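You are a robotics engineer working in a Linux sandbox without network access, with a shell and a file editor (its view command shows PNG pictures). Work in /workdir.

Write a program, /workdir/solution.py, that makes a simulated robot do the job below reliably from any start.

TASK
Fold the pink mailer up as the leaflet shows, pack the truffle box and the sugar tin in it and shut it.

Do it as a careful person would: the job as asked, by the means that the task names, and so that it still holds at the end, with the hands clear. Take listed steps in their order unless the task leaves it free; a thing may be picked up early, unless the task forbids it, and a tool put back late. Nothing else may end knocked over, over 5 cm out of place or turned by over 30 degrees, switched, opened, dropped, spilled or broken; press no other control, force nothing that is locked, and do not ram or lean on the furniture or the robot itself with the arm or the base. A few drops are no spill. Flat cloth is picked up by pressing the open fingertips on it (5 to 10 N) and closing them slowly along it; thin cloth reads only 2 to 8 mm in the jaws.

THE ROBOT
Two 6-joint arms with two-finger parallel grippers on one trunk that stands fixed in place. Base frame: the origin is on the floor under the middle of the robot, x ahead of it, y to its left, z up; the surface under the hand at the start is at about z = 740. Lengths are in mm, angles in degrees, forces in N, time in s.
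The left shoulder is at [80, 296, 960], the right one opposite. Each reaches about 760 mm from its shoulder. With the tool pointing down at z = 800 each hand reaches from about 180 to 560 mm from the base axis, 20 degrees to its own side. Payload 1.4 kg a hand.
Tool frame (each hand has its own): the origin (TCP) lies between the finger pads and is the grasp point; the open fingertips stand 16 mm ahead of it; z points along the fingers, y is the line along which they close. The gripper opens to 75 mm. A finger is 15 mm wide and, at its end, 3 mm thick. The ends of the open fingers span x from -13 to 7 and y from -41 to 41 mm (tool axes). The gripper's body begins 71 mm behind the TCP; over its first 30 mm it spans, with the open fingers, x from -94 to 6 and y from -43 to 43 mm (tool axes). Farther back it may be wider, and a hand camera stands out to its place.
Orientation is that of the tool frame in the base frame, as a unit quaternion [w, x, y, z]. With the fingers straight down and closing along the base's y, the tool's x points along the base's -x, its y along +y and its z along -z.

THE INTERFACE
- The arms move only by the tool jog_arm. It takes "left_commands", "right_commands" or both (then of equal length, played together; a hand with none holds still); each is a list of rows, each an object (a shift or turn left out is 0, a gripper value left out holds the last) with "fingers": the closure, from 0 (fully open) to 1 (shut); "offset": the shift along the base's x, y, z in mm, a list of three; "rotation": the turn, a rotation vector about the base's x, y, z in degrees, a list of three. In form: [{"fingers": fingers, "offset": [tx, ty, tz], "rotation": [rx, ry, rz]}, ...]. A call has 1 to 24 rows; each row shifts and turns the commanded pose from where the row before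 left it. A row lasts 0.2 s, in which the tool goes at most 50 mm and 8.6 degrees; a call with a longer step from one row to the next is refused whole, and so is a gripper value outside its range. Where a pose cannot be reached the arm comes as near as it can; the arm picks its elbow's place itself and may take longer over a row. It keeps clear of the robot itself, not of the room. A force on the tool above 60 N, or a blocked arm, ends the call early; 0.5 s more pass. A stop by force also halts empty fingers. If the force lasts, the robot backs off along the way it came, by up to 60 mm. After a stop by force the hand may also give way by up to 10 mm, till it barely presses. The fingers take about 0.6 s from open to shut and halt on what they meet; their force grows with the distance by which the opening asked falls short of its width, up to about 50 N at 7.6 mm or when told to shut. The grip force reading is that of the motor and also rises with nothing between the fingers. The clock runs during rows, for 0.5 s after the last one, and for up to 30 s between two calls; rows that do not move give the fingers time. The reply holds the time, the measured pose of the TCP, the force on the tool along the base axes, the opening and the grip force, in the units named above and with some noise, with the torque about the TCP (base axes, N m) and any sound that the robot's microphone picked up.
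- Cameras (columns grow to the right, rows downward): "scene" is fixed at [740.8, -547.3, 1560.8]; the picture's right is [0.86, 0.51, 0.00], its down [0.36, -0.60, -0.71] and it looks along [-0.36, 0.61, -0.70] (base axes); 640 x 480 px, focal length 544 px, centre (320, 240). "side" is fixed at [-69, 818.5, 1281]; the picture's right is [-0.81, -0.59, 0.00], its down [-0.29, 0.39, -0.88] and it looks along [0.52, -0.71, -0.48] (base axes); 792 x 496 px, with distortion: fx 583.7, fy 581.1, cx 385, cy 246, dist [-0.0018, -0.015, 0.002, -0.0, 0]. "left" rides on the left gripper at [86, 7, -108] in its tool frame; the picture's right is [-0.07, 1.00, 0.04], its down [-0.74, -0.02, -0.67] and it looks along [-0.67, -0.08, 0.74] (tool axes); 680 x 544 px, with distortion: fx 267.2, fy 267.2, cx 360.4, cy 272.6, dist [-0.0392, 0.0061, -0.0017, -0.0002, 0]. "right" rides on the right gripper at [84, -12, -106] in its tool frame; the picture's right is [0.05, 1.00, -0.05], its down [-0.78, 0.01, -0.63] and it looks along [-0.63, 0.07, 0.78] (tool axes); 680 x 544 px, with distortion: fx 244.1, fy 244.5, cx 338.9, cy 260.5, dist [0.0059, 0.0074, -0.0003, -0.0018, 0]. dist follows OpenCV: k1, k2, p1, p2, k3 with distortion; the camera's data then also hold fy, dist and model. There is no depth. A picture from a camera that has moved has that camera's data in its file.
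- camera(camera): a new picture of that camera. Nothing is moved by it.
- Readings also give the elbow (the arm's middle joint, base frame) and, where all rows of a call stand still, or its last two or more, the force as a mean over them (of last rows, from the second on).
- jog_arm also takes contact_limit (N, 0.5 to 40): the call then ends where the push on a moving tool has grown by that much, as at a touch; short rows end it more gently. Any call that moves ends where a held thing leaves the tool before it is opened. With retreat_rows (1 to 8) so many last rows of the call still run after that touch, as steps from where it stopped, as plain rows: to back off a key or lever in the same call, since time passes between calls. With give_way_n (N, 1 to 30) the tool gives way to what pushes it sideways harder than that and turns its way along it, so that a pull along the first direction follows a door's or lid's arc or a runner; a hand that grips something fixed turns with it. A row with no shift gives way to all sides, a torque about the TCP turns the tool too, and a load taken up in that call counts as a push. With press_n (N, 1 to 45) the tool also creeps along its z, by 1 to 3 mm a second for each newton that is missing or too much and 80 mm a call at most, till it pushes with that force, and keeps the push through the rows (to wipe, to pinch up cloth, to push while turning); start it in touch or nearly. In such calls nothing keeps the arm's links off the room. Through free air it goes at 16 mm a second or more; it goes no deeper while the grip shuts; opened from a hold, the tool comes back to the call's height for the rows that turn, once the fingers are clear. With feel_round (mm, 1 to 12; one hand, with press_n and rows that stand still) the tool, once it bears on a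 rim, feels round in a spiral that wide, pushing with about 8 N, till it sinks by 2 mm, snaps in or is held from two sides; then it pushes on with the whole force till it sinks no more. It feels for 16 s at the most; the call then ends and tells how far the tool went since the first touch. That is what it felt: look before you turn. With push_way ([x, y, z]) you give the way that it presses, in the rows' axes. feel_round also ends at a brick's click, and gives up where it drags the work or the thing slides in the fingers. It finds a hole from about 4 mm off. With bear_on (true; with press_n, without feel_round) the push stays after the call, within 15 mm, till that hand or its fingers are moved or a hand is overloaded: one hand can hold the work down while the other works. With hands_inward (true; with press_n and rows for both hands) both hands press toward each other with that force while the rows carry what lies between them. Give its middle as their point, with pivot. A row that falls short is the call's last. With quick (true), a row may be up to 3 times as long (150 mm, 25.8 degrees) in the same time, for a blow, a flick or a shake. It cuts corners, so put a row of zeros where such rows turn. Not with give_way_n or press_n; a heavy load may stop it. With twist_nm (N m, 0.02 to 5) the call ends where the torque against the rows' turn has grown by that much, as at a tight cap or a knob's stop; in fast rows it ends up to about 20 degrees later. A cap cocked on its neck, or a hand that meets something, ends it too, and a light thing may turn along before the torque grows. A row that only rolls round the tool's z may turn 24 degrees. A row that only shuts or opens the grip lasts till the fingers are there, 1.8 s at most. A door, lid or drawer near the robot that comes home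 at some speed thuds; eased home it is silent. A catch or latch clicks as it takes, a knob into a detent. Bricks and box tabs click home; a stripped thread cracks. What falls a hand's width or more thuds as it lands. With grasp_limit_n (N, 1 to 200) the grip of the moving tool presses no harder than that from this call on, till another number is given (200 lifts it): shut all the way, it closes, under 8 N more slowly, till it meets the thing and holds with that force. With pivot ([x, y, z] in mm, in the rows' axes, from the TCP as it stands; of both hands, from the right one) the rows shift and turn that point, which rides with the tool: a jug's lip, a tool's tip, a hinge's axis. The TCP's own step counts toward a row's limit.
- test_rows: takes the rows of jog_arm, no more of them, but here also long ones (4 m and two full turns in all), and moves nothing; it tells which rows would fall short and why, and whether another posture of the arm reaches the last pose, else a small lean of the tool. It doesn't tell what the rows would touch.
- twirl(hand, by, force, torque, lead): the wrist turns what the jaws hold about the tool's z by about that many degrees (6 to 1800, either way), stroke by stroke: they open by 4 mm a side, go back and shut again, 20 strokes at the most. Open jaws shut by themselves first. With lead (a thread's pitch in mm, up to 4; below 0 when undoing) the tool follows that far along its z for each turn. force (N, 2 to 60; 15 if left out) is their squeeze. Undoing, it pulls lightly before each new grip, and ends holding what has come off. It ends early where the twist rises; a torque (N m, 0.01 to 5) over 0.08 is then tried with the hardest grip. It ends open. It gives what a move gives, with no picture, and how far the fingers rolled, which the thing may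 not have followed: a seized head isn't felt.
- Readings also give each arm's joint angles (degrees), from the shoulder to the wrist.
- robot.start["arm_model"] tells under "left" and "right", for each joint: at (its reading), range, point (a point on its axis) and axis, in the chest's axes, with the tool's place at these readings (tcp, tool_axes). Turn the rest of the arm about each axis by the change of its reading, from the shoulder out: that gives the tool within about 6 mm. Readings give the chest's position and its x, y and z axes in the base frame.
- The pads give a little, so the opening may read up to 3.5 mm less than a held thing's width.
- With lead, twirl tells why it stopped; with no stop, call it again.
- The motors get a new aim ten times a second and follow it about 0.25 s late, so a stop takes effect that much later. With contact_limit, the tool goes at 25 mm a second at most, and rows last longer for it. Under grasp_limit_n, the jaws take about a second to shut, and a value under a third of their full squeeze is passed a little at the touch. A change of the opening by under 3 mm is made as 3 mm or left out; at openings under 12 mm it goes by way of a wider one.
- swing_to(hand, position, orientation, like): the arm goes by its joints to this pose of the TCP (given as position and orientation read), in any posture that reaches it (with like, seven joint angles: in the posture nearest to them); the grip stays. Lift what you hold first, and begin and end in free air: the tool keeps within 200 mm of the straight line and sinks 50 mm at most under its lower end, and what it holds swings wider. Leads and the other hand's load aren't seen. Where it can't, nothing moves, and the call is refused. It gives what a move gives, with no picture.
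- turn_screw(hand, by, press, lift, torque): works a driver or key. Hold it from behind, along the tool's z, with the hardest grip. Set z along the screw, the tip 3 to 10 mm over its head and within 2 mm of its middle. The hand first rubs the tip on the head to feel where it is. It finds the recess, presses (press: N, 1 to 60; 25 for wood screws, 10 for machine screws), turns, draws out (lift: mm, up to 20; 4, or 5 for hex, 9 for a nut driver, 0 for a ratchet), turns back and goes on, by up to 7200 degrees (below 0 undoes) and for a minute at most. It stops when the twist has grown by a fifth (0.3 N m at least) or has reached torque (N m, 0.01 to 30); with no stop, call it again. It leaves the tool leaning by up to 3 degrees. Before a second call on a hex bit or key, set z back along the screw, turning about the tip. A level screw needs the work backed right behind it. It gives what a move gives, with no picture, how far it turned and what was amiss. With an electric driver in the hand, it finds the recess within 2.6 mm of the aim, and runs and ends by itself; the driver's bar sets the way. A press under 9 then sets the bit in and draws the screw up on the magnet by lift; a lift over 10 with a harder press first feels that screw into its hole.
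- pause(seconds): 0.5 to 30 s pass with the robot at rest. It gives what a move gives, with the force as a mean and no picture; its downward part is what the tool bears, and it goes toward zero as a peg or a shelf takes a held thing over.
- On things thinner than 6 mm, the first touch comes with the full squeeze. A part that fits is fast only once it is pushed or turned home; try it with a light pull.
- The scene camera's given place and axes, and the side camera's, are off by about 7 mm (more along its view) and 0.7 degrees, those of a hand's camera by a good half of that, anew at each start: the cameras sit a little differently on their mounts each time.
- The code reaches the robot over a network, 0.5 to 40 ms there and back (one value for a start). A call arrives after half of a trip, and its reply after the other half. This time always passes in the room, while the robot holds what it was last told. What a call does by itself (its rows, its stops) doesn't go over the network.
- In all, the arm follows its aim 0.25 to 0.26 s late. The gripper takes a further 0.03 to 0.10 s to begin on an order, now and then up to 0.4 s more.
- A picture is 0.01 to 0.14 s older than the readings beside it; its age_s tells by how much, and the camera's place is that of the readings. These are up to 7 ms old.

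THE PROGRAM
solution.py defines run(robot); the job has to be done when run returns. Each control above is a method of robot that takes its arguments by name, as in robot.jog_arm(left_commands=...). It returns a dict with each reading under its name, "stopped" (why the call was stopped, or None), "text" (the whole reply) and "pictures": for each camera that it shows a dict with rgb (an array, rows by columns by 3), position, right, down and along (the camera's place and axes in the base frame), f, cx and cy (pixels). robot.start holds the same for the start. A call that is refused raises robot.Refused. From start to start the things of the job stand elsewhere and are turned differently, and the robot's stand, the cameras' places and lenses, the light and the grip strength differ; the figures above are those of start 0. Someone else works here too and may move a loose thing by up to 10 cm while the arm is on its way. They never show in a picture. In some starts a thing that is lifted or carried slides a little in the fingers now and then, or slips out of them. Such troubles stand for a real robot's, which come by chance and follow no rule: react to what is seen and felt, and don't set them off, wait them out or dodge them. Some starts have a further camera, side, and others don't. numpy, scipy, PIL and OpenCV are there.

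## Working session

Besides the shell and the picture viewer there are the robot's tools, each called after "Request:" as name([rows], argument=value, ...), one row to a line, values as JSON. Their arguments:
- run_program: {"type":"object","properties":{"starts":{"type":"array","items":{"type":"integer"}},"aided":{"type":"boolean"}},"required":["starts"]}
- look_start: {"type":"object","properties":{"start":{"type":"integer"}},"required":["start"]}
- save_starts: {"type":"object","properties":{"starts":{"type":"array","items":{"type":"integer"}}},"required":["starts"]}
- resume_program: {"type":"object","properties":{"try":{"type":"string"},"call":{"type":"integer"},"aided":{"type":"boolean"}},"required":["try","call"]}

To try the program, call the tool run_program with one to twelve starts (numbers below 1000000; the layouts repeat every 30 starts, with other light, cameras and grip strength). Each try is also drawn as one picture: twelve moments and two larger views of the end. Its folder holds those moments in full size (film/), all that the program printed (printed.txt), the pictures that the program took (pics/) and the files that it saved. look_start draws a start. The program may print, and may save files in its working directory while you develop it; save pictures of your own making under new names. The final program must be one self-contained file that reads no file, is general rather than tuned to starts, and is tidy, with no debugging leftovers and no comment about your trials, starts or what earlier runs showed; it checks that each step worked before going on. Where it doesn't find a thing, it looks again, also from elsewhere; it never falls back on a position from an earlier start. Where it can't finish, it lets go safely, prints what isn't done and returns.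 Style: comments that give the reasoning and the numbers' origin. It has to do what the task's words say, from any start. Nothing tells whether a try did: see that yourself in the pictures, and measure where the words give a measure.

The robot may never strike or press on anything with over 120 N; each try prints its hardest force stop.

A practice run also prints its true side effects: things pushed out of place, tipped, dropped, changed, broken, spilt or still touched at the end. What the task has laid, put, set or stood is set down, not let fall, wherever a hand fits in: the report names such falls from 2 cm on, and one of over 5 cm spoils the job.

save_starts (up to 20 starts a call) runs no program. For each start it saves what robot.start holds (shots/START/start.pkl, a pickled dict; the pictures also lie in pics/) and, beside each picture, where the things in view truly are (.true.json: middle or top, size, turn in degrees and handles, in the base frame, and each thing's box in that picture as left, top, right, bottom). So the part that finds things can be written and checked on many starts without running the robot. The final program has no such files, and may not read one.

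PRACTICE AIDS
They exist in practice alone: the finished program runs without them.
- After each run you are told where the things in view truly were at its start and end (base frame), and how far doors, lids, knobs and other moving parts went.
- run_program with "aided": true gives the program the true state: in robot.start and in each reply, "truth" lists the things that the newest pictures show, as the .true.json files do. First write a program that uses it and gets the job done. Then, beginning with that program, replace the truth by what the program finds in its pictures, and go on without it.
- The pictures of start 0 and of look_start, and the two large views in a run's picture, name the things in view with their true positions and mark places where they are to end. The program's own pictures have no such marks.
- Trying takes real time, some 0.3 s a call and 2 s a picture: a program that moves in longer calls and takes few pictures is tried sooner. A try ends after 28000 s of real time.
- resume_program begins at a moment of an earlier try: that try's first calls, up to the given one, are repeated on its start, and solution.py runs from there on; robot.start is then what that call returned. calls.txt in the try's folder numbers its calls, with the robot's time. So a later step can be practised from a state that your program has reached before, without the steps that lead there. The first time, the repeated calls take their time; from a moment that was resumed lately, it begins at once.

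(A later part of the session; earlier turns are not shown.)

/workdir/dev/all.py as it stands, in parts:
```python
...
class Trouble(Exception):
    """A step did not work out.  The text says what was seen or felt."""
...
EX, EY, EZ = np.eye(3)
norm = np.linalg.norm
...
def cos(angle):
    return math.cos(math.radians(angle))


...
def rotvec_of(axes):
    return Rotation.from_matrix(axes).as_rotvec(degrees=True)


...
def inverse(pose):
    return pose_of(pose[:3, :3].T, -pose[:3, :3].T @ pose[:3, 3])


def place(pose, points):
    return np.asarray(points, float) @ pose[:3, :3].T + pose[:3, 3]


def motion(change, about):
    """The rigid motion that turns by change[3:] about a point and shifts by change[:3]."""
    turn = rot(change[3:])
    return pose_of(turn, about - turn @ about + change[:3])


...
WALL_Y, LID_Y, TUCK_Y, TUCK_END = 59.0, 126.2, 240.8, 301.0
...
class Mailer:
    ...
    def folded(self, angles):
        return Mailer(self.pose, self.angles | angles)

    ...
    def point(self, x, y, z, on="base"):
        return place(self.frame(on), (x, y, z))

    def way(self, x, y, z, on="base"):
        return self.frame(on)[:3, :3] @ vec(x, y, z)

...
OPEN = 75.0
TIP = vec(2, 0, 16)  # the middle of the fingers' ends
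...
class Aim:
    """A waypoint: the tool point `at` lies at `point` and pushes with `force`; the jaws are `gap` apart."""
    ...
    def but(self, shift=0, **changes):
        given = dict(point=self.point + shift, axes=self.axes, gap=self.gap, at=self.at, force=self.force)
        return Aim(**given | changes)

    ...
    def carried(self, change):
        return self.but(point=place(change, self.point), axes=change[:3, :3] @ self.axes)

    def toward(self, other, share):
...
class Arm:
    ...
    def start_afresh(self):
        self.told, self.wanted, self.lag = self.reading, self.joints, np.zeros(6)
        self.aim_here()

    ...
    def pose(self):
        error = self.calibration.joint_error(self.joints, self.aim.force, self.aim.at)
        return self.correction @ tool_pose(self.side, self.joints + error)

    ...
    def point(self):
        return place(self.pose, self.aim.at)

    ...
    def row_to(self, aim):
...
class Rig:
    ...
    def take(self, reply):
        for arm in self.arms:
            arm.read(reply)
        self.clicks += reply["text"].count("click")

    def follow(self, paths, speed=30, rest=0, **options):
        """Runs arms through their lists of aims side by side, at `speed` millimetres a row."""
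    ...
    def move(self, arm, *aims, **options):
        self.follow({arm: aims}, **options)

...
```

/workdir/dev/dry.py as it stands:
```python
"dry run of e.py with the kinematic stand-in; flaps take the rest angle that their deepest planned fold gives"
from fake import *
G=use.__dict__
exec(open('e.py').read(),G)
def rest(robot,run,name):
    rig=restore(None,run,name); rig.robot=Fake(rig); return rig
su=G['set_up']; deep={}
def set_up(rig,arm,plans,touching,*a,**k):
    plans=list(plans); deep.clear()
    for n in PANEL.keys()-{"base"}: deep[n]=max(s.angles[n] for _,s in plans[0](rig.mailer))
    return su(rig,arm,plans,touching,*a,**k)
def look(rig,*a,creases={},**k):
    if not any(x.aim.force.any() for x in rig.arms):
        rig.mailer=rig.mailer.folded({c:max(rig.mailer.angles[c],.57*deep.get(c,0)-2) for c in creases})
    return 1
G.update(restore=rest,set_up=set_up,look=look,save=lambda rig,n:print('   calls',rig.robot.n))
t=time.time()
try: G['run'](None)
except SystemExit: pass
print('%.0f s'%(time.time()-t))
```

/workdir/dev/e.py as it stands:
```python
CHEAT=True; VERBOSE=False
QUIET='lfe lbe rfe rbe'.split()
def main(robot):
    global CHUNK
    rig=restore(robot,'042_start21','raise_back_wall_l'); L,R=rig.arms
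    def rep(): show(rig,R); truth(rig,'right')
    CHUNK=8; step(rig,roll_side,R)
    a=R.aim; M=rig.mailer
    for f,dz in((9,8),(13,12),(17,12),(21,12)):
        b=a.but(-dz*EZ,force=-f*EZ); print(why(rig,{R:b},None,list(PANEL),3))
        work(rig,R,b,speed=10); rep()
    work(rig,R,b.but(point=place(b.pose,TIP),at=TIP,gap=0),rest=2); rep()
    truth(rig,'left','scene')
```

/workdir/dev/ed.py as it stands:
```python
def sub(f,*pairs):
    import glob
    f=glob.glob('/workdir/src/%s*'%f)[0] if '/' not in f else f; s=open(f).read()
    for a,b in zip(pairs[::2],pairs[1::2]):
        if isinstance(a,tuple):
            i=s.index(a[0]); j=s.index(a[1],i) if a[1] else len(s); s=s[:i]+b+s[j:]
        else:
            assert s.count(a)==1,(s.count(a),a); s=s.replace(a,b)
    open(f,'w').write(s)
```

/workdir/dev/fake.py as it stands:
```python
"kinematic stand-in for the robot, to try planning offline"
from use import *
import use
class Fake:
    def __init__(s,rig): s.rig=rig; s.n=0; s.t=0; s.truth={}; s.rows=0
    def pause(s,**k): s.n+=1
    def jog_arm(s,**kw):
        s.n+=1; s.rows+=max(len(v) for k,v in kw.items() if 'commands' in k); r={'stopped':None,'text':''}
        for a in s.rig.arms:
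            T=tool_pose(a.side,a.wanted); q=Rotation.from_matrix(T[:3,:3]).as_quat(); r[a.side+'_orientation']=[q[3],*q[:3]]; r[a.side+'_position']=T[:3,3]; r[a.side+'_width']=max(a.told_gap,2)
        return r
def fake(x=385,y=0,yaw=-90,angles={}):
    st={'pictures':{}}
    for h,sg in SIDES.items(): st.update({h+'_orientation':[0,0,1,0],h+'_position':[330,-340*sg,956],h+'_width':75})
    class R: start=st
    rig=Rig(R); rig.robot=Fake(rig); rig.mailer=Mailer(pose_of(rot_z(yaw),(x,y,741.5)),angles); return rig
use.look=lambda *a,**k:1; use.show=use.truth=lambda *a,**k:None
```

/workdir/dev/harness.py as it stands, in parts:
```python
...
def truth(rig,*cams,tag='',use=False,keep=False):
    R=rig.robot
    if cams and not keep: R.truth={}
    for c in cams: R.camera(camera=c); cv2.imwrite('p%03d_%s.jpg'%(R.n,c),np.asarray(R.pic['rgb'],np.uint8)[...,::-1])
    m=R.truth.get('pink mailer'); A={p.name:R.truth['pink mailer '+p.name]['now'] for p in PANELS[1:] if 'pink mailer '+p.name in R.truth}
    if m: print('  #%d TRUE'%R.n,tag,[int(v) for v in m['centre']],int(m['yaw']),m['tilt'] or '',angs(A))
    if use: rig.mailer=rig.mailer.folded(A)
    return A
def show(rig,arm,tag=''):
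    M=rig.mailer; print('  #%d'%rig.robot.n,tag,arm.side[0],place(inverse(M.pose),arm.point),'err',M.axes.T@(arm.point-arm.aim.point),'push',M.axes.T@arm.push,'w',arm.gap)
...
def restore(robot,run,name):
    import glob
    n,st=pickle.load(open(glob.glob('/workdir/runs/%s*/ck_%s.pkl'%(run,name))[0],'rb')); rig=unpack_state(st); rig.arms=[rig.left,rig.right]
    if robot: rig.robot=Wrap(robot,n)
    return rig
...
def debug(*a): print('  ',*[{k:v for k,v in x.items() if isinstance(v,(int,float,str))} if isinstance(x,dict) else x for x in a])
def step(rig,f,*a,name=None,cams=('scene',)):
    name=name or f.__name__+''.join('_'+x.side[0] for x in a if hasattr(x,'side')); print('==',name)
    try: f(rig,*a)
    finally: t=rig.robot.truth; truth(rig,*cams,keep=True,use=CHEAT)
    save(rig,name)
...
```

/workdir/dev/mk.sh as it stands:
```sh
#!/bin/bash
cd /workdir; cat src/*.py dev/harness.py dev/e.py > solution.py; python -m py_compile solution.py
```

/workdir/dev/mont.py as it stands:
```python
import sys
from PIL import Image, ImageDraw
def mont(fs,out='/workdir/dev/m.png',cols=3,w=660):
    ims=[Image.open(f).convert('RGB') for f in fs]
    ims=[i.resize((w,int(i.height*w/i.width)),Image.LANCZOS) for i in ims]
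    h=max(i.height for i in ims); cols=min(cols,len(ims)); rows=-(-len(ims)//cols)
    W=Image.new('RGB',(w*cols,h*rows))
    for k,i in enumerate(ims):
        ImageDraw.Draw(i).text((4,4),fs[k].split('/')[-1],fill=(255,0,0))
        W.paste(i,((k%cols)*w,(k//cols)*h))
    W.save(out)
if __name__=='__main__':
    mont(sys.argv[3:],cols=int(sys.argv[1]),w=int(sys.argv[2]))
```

View /workdir/dev/m.png

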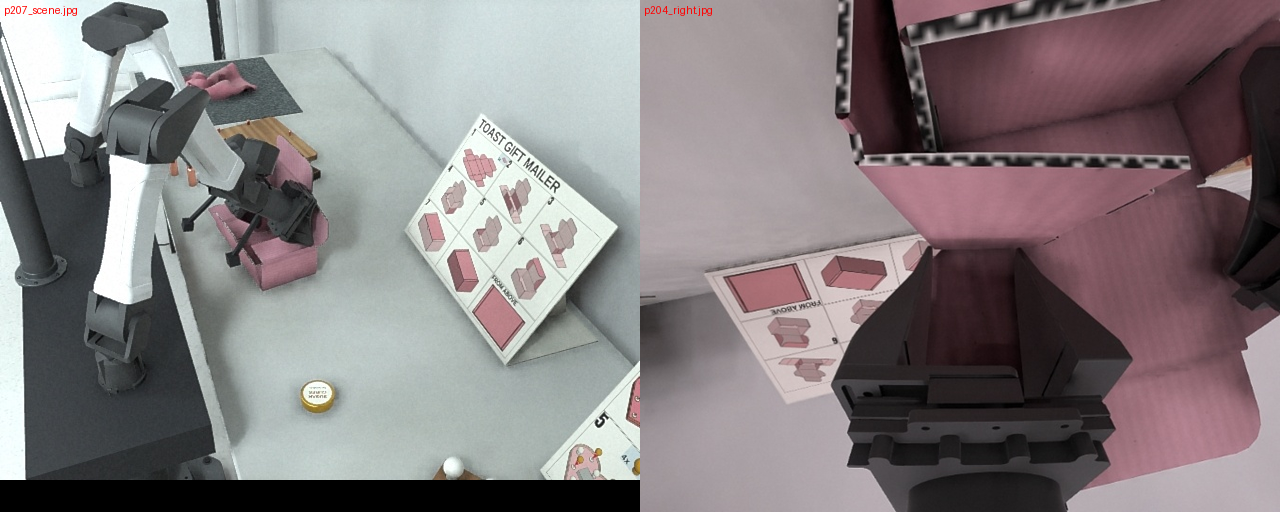

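```bash
cd /workdir/dev; cat > t.py <<'E'
from ed import sub
sub('i_','np.interp(outer + fold, (90, 200, 270), (25, 15, 0))','np.interp(outer + fold, (90, 190, 270), (25, 28, 0))',
'''np.interp(fold, (70, 105), (10, 2))
        gap = (behind - sign * place(inverse(mailer.pose), point)[0]) / cos(lean) if fold > 75 else 60''','''np.interp(fold, (80, 100, 130), (25, 0, 2))
        gap = min(OPEN, (behind - sign * place(inverse(mailer.pose), point)[0]) / cos(lean)) if fold > 75 else OPEN''',
'np.interp(fold, (60, 120), (44, 48))','np.interp(fold, (60, 120), (42, 46))')
E
python t.py; sed -i 's/CHUNK=8; step(rig,roll_side,R)/CHUNK=4; step(rig,roll_side,R); assert norm(R.point-R.aim.point)<25/' e.py; python dry.py; ./mk.sh
```

```text
== roll_side_r
   {'side': 'right', 'across': 14, 'slant': 42} [-90.  17.] [ 0.   6.7 -7.4]
   calls 7
1 r rwt h(-6,-68); 1 r row h(-6,-68); 1 r rfe h(-6,-68)
-3 r rwt h(-6,-68); -3 r row h(-6,-68); -3 r riw h(-6,-68)
-3 r rwt h(-6,-68); -3 r row h(-6,-68); -3 r riw h(-6,-68)
-3 r rwt h(-6,-68); -3 r row h(-6,-68); -3 r riw h(-6,-68)
0 s
```

Request:
resume_program(try="042_start21", call=198, aided=true)

```text
start 21: the program crashed; ended at 405 s after 16 calls; force stops 0; side effects: gift left back ear is still touched; gift right side is still touched; gift right inner is still touched; picture: runs/045_start21/film.png
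truly, at the start (base frame, mm): pink mailer middle [382.0, 38.0, 747.0], turned -86.0 degrees; truffle box middle [544.0, 301.0, 755.0], turned 23.0 degrees; pink mailer inside top [386.0, 38.0, 748.0], turned -86.0 degrees; sugar tin middle [346.0, -356.0, 754.0], turned 160.0 degrees; pink mailer right front ear middle [300.0, -85.0, 747.0], turned to -0.0 degrees (shut 90.0, open 0.0); pink mailer right wall top middle [394.0, -126.0, 746.0], turned to 0.0 degrees (shut 90.0, open 0.0); pink mailer right outer wall middle [392.0, -89.0, 747.0], turned to -0.0 degrees (shut 90.0, open 0.0); pink mailer right inner wall middle [397.0, -162.0, 746.0], turned to 0.0 degrees (shut 90.0, open 0.0); copper post middle [259.0, 445.0, 776.0], turned 49.0 degrees; copper post middle [250.0, 502.0, 776.0], turned -23.0 degrees; copper post middle [292.0, 380.0, 776.0], turned -50.0 degrees; pink mailer front wall middle [290.0, 30.0, 747.0], turned to 0.0 degrees (shut 90.0, open 0.0); copper post middle [254.0, 605.0, 776.0], turned -49.0 degrees; pink mailer right back ear middle [482.0, -71.0, 747.0], turned to -0.0 degrees (shut 90.0, open 0.0); pink mailer back wall middle [474.0, 45.0, 747.0], turned to 0.0 degrees (shut 90.0, open 0.0); napkin holder middle [477.0, 493.0, 760.0], turned -79.0 degrees
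truly, at the end (base frame, mm): pink mailer middle [390.0, 38.0, 749.0], turned -84.0 degrees; truffle box middle [544.0, 301.0, 755.0], turned 23.0 degrees; pink mailer inside top [394.0, 38.0, 751.0], turned -84.0 degrees; sugar tin middle [346.0, -356.0, 754.0], turned 160.0 degrees; pink mailer right outer wall middle [399.0, -55.0, 783.0], turned to 90.4 degrees (shut 90.0, open 0.0); pink mailer right inner wall middle [398.0, -49.0, 787.0], turned to 122.0 degrees (shut 90.0, open 0.0); pink mailer left back ear middle [412.0, 130.0, 782.0], turned to 90.3 degrees (shut 90.0, open 0.0); pink mailer right back ear middle [430.0, -49.0, 782.0], turned to 90.0 degrees (shut 90.0, open 0.0); pink mailer right wall top middle [397.0, -52.0, 818.0], turned to 56.3 degrees (shut 90.0, open 0.0); pink mailer right front ear middle [361.0, -56.0, 783.0], turned to 90.0 degrees (shut 90.0, open 0.0); pink mailer left outer wall middle [378.0, 164.0, 750.0], turned to 0.0 degrees (shut 90.0, open 0.0); pink mailer left front ear middle [314.0, 147.0, 780.0], turned to -1.3 degrees (shut 90.0, open 0.0); pink mailer left wall top middle [374.0, 201.0, 750.0], turned to 0.1 degrees (shut 90.0, open 0.0); pink mailer back wall middle [447.0, 43.0, 785.0], turned to 91.1 degrees (shut 90.0, open 0.0); pink mailer left lid wing middle [432.0, 149.0, 876.0], turned to -0.3 degrees (shut 90.0, open 0.0); pink mailer right lid wing middle [453.0, -64.0, 875.0], turned to -1.2 degrees (shut 90.0, open 0.0)
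truly, parts that move: pink mailer right front ear turns from 90 (shut) to 0 (open) degrees: -0 at the start, -0 to 90 on the way, 90 at the end; pink mailer right wall top turns from 90 (shut) to 0 (open) degrees: 0 at the start, -1.6 to 56.3 on the way, 56.3 at the end; pink mailer right outer wall turns from 90 (shut) to 0 (open) degrees: -0 at the start, -0 to 90.5 on the way, 90.4 at the end; pink mailer right inner wall turns from 90 (shut) to 0 (open) degrees: 0 at the start, 0 to 129.5 on the way, 122 at the end; pink mailer front wall turns from 90 (shut) to 0 (open) degrees: 0 at the start, 0 to 81 on the way, 81 at the end; pink mailer right back ear turns from 90 (shut) to 0 (open) degrees: -0 at the start, -0 to 92.6 on the way, 90 at the end; pink mailer back wall turns from 90 (shut) to 0 (open) degrees: 0 at the start, 0 to 92.3 on the way, 91.1 at the end; pink mailer left back ear turns from 90 (shut) to 0 (open) degrees: 88.7 at the start, 88.4 to 90.3 on the way, 90.3 at the end
== roll_side_r
   {'side': 'right', 'across': 14, 'slant': 42} [-90.  17.] [ 0.   6.7 -7.4]
  #201  r [121.8  14.8 100.3] err [-0.1  0.8 -1.2] push [ 0.3 -0.6  0.7] w 75.0
  #202 TRUE  [384, 36, 747] -84  bw=92 row=58 rwt=4 riw=51
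  #203  r [ 72.2  17.5 102.4] err [-1.7  3.5  3.4] push [-0.3 -0.9  0.1] w 75.0
  #204 TRUE  [384, 36, 747] -84  bw=92 row=74 rwt=7 riw=65 rlw=-3
  #205  r [46.  15.6 81.5] err [-1.7  1.6  3.4] push [-0.9 -0.1 -2. ] w 75.0
  #206 TRUE  [384, 36, 746] -84  bw=92 l=-3 row=81 rwt=10 riw=83 rlw=-3
  #207  r [52.1 16.8 55.3] err [3.8 2.8 2.1] push [-1.9  1.6 -7.2] w 51.4
  #208 TRUE  [384, 36, 746] -84  bw=92 row=84 rwt=12 riw=109 rlw=-1
  #209  r [58.  18.  46.9] err [-5.2  4.  13.6] push [ -2.2   5.3 -14.4] w 45.2
  #210 TRUE  [384, 36, 746] -84  fw=81 bw=90 row=86 rwt=-2 riw=126 rlw=8
  #211  r [81.4 16.5 25.2] err [-3.7  2.5  2.5] push [ 0.2 -0.  -6.4] w 17.0
  #212 TRUE  [384, 36, 746] -84  bw=91 row=90 rwt=39 riw=129 rlw=-1
  #213 TRUE  [384, 36, 746] -84  bw=91 row=90 rwt=40 riw=129 rlw=-1
CK roll_side_r call 213 t 403
-4 r riw h(-6,-68); -4 r rwt h(-6,-68); 1 r row h(-6,-68)
FAIL Trouble('a move ended early: stopped in row 2 (right hand): the held thing left the tool; the commanded pose is now the measured one') [('work', 1415), ('work', 1027), ('follow', 739)]
```

```bash
cd /workdir/dev
cat > t.py <<'E'
from ed import sub
sub('e_',('    def follow(','    def move('),'''    def follow(self, paths, speed=30, rest=0, **options):
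        """Runs arms through their lists of aims side by side, at `speed` millimetres a row."""
        rows = [{arm: arm.aim for arm in paths}]
        for i in range(max(len(path) for path in paths.values())):
            legs = {arm: (rows[-1][arm], path[min(i, len(path) - 1)]) for arm, path in paths.items()}
            # A newton of push is some 4 mm of command.
            count = math.ceil(max(max(norm(end.point - place(start.pose, end.at)) / speed, 0.5,
                                      norm(end.force - start.force) * 4 / max(speed, 10),
                                      norm(rotvec_of(end.axes @ start.axes.T)) / min(7.5, speed))
                                  for start, end in legs.values()) - 1e-6)
            rows += [{arm: start.toward(end, (k + 1) / count) for arm, (start, end) in legs.items()} for k in range(count)]
        rows = rows[1:] + rows[-1:] * rest
        for first in range(0, len(rows), 24):
            reply = self.robot.jog_arm(**options, **{
                f"{arm.side}_commands": [arm.row_to(row[arm]) for row in rows[first:first + 24]] for arm in paths})
            self.take(reply)
            stopped = reply["stopped"] or ("out of reach" if "short" in reply["text"] else "")
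            if stopped:
                debug(stopped, reply["left_contact_force"], reply["right_contact_force"])
                for arm in paths:
                    arm.start_afresh()
                if "left the tool" not in stopped:
                    raise Trouble(f"a move ended early: {stopped}")
                # Card that gives way between the jaws also counts as a thing lost.
                done = first + int(re.search(r"row (\\d+)", stopped)[1]) - 1
                return self.follow({arm: [row[arm] for row in rows[done:]] for arm in paths}, speed, **options)

''')
sub('a_','import math\n','import math\nimport re\n')
sub('i_','''    show(rig, arm)
    rig.mailer = rig.mailer.folded({"back wall": 90})
''','''    # With the ear on the base the wall leans in by 2 degrees, and the wings would be in the side walls' way.
    crease = rig.mailer.point(-90 * -arm.sign, WALL_Y - 15, 0)
    upright = Aim(crease, arm.pose[:3, :3], 0, place(inverse(arm.pose), crease), -15 * EZ)
    rig.move(arm, upright.carried(motion(np.r_[0, 0, 0, rig.mailer.way(-5, 0, 0)], rig.mailer.point(0, WALL_Y, 0))))
    show(rig, arm)
    rig.mailer = rig.mailer.folded({"back wall": 88})
''')
E
python t.py; cat > e.py <<'E'
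CHEAT=True; VERBOSE=False
QUIET='lfe lbe rfe rbe'.split()
def main(robot):
    global CHUNK
    rig=restore(robot,'042_start21','raise_back_wall_l'); L,R=rig.arms
    def rep(): show(rig,R); truth(rig,'right')
    arm=L
    crease = rig.mailer.point(-90 * -arm.sign, WALL_Y - 15, 0)
    upright = Aim(crease, arm.pose[:3, :3], 0, place(inverse(arm.pose), crease), -15 * EZ)
    rig.move(arm, upright.carried(motion(np.r_[0, 0, 0, rig.mailer.way(-5, 0, 0)], rig.mailer.point(0, WALL_Y, 0))))
    show(rig, arm); truth(rig,'scene',use=True)
    CHUNK=6; step(rig,roll_side,R); assert norm(R.point-R.aim.point)<25
    a=R.aim; M=rig.mailer
    for f,dz in((9,8),(13,12),(17,12),(21,12)):
        b=a.but(-dz*EZ,force=-f*EZ)
        rig.move(R,b,speed=10); rep()
    rig.move(R,b.but(point=place(b.pose,TIP),at=TIP,gap=0),rest=2); rep()
    truth(rig,'left','scene')
E
python dry.py; ./mk.sh
```

```text
== roll_side_r
   {'side': 'right', 'across': 14, 'slant': 42} [-90.   44.1] [ 0.1  5.8 -8.1]
   calls 6
0 s
```

Request:
resume_program(try="042_start21", call=198, aided=true)

```text
start 21: the program ran to its end; ended at 411 s after 27 calls; force stops 0; side effects: gift left back ear is still touched; gift right side is still touched; gift right inner is still touched; gift right roll is still touched; picture: runs/046_start21/film.png
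truly, at the start (base frame, mm): pink mailer middle [382.0, 38.0, 747.0], turned -86.0 degrees; truffle box middle [544.0, 301.0, 755.0], turned 23.0 degrees; pink mailer inside top [386.0, 38.0, 748.0], turned -86.0 degrees; sugar tin middle [346.0, -356.0, 754.0], turned 160.0 degrees; pink mailer right front ear middle [300.0, -85.0, 747.0], turned to -0.0 degrees (shut 90.0, open 0.0); pink mailer right wall top middle [394.0, -126.0, 746.0], turned to 0.0 degrees (shut 90.0, open 0.0); pink mailer right outer wall middle [392.0, -89.0, 747.0], turned to -0.0 degrees (shut 90.0, open 0.0); pink mailer right inner wall middle [397.0, -162.0, 746.0], turned to 0.0 degrees (shut 90.0, open 0.0); copper post middle [259.0, 445.0, 776.0], turned 49.0 degrees; copper post middle [250.0, 502.0, 776.0], turned -23.0 degrees; copper post middle [292.0, 380.0, 776.0], turned -50.0 degrees; pink mailer front wall middle [290.0, 30.0, 747.0], turned to 0.0 degrees (shut 90.0, open 0.0); copper post middle [254.0, 605.0, 776.0], turned -49.0 degrees; pink mailer right back ear middle [482.0, -71.0, 747.0], turned to -0.0 degrees (shut 90.0, open 0.0); pink mailer back wall middle [474.0, 45.0, 747.0], turned to 0.0 degrees (shut 90.0, open 0.0); napkin holder middle [477.0, 493.0, 760.0], turned -79.0 degrees
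truly, at the end (base frame, mm): pink mailer middle [383.0, 36.0, 747.0], turned -85.0 degrees; truffle box middle [544.0, 301.0, 755.0], turned 23.0 degrees; pink mailer inside top [387.0, 37.0, 748.0], turned -85.0 degrees; sugar tin middle [346.0, -356.0, 754.0], turned 160.0 degrees; pink mailer right outer wall middle [391.0, -57.0, 780.0], turned to 90.3 degrees (shut 90.0, open 0.0); pink mailer right inner wall middle [391.0, -50.0, 783.0], turned to 114.7 degrees (shut 90.0, open 0.0); pink mailer left back ear middle [407.0, 129.0, 778.0], turned to 90.2 degrees (shut 90.0, open 0.0); pink mailer right back ear middle [423.0, -51.0, 778.0], turned to 89.8 degrees (shut 90.0, open 0.0); pink mailer right wall top middle [391.0, -53.0, 815.0], turned to 65.2 degrees (shut 90.0, open 0.0); pink mailer right front ear middle [354.0, -57.0, 782.0], turned to 89.9 degrees (shut 90.0, open 0.0); pink mailer left outer wall middle [372.0, 163.0, 747.0], turned to 0.4 degrees (shut 90.0, open 0.0); pink mailer left front ear middle [309.0, 146.0, 778.0], turned to -1.3 degrees (shut 90.0, open 0.0); pink mailer left wall top middle [368.0, 199.0, 747.0], turned to 0.1 degrees (shut 90.0, open 0.0); pink mailer back wall middle [441.0, 41.0, 780.0], turned to 91.1 degrees (shut 90.0, open 0.0); pink mailer left lid wing middle [431.0, 148.0, 871.0], turned to -0.3 degrees (shut 90.0, open 0.0); pink mailer front wall middle [320.0, 31.0, 779.0], turned to 82.4 degrees (shut 90.0, open 0.0)
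truly, parts that move: pink mailer right front ear turns from 90 (shut) to 0 (open) degrees: -0 at the start, -0 to 90 on the way, 89.9 at the end; pink mailer right wall top turns from 90 (shut) to 0 (open) degrees: 0 at the start, 0 to 65.2 on the way, 65.2 at the end; pink mailer right outer wall turns from 90 (shut) to 0 (open) degrees: -0 at the start, -0 to 90.5 on the way, 90.3 at the end; pink mailer right inner wall turns from 90 (shut) to 0 (open) degrees: 0 at the start, 0 to 127.8 on the way, 114.7 at the end; pink mailer front wall turns from 90 (shut) to 0 (open) degrees: 0 at the start, 0 to 82.4 on the way, 82.4 at the end; pink mailer right back ear turns from 90 (shut) to 0 (open) degrees: -0 at the start, -0 to 92.6 on the way, 89.8 at the end; pink mailer back wall turns from 90 (shut) to 0 (open) degrees: 0 at the start, 0 to 92.3 on the way, 91.1 at the end; pink mailer left back ear turns from 90 (shut) to 0 (open) degrees: 88.7 at the start, 88.7 to 91 on the way, 90.2 at the end
  #199  l [-89.9  41.8  -3.4] err [ 0.1 -2.3 -4.7] push [ -0.6  -1.5 -12.1] w 2.8
  #200 TRUE  [384, 36, 746] -84  fw=80 bw=92 l=-1 row=50
== roll_side_r
   {'side': 'right', 'across': 14, 'slant': 42} [-90.   44.1] [ 0.1  5.8 -8.1]
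  #203  r [ 95.5  17.2 107.6] err [-2.   3.2  4.6] push [-1.3  0.8 -1.5] w 75.0
  #204 TRUE  [384, 36, 746] -84  bw=92 row=68 rwt=5 riw=55 rlw=-2
  #205  r [44.6 19.8 86.1] err [-3.1  5.8  8. ] push [-0.9 -0.4 -2.8] w 75.0
  #206 TRUE  [384, 36, 746] -84  bw=92 l=-4 row=80 rwt=9 riw=81 rlw=-3
  #207  r [54.6 20.9 51.2] err [0.3 6.9 9.1] push [-2.2  2.3 -9.9] w 44.6
  #208 TRUE  [384, 36, 746] -84  bw=92 row=86 rwt=4 riw=121 rlw=-2
  #209  r [83.2 16.8 26.6] err [-1.9  2.8  3.9] push [-0.2  0.6 -7.5] w 13.4
  #210 TRUE  [384, 36, 746] -84  bw=91 row=90 rwt=45 riw=128 rlw=-3
  #211 TRUE  [384, 36, 746] -84  bw=91 row=90 rwt=45 riw=127 rlw=-3
CK roll_side_r call 211 t 402
   stopped in row 2 (right hand): the held thing left the tool; the commanded pose is now the measured one [-0.3, 0.3, 0.4] [1.6, 2.2, 0.3]
   stopped in row 2 (right hand): the held thing left the tool; the commanded pose is now the measured one [0.9, -1.1, -0.1] [0.7, -1.1, -0.2]
  #214  r [85.6 11.5 14.9] err [ 0.4 -2.5  0.3] push [ -0.1   1.2 -10.1] w 10.4
  #215 TRUE  [383, 36, 747] -85  bw=91 row=90 rwt=58 riw=120 rlw=-2
  #216  r [85.  12.9 15.7] err [-0.2 -1.1  5. ] push [ -0.7   3.  -17.4] w 10.3
  #217 TRUE  [383, 36, 747] -85  bw=91 row=90 rwt=59 riw=119 rlw=-2
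  #218  r [85.1 10.  14.2] err [-0.1 -4.   3.5] push [ -0.9   3.7 -22.4] w 10.1
  #219 TRUE  [383, 36, 747] -85  fw=82 bw=91 row=90 rwt=63 riw=116
  #220  r [87.6  9.4 10.2] err [ 2.5 -4.6 -0.5] push [ -0.5   2.1 -23.8] w 10.1
  #221 TRUE  [383, 36, 747] -85  fw=82 bw=91 row=90 rwt=65 riw=114
  #222  r [93.2 12.2 12.9] err [ 2.2 -4.7 -0.4] push [ -0.4   1.9 -23.4] w 8.5
  #223 TRUE  [383, 36, 747] -85  fw=82 bw=91 row=90 rwt=65 riw=115
  #225 TRUE  [383, 36, 747] -85  fw=82 bw=91 row=90 rwt=65 riw=115
```

```bash
cd /workdir/runs/046_start21; python ../../dev/mont.py 2 640 p221_right.jpg p224_left.jpg
```

```text
(no output)
```

View /workdir/dev/m.png

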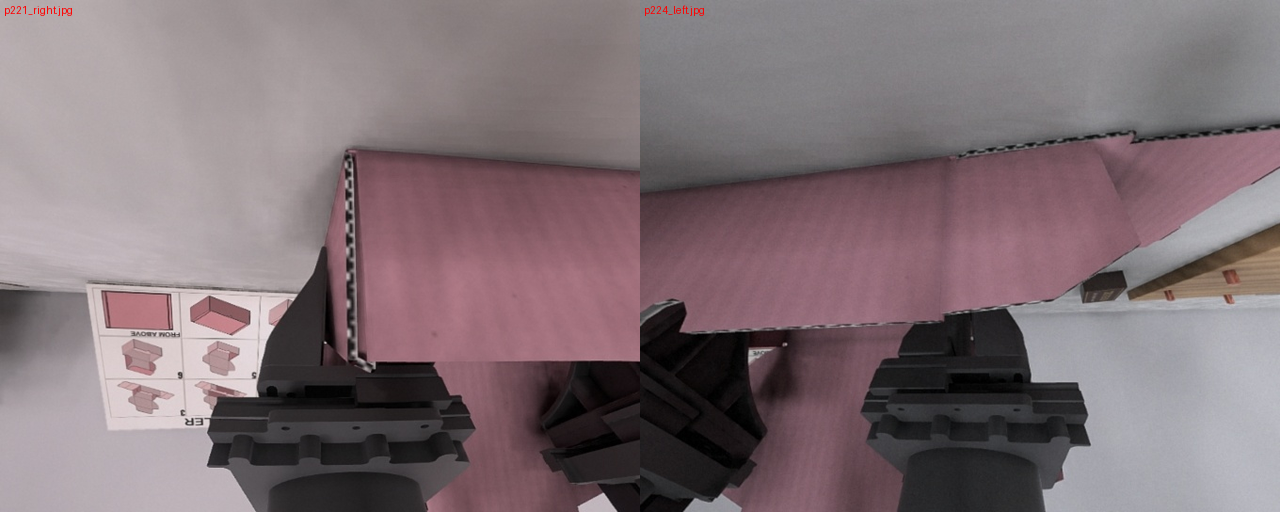

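```bash
cd /workdir; wc -l src/*.py dev/*.py; ls runs | tail -5
```

```text
   156 src/a_geometry.py
   122 src/b_mailer.py
   187 src/c_vision.py
    84 src/d_calibration.py
   300 src/e_motion.py
    93 src/g_survey.py
   108 src/h_strokes.py
   258 src/i_flaps.py
  1308 dev/all.py
    13 dev/cal1.py
     8 dev/cam.py
    31 dev/cfit.py
    20 dev/dry.py
    18 dev/e.py
    26 dev/e_cal.py
    28 dev/e_scoop.py
     9 dev/ed.py
    17 dev/fake.py
    13 dev/g.py
    14 dev/geo.py
    13 dev/gv.py
   121 dev/harness.py
    19 dev/hr.py
   225 dev/i_flaps_old.py
    13 dev/k0.py
   107 dev/lib0.py
    52 dev/lib1.py
     4 dev/lk.py
    13 dev/mont.py
    13 dev/rect.py
    39 dev/t.py
    15 dev/tab.py
    20 dev/top.py
    17 dev/use.py
    37 dev/vis0.py
  3521 total
042_start21
043_start21
044_start21
045_start21
046_start21
```

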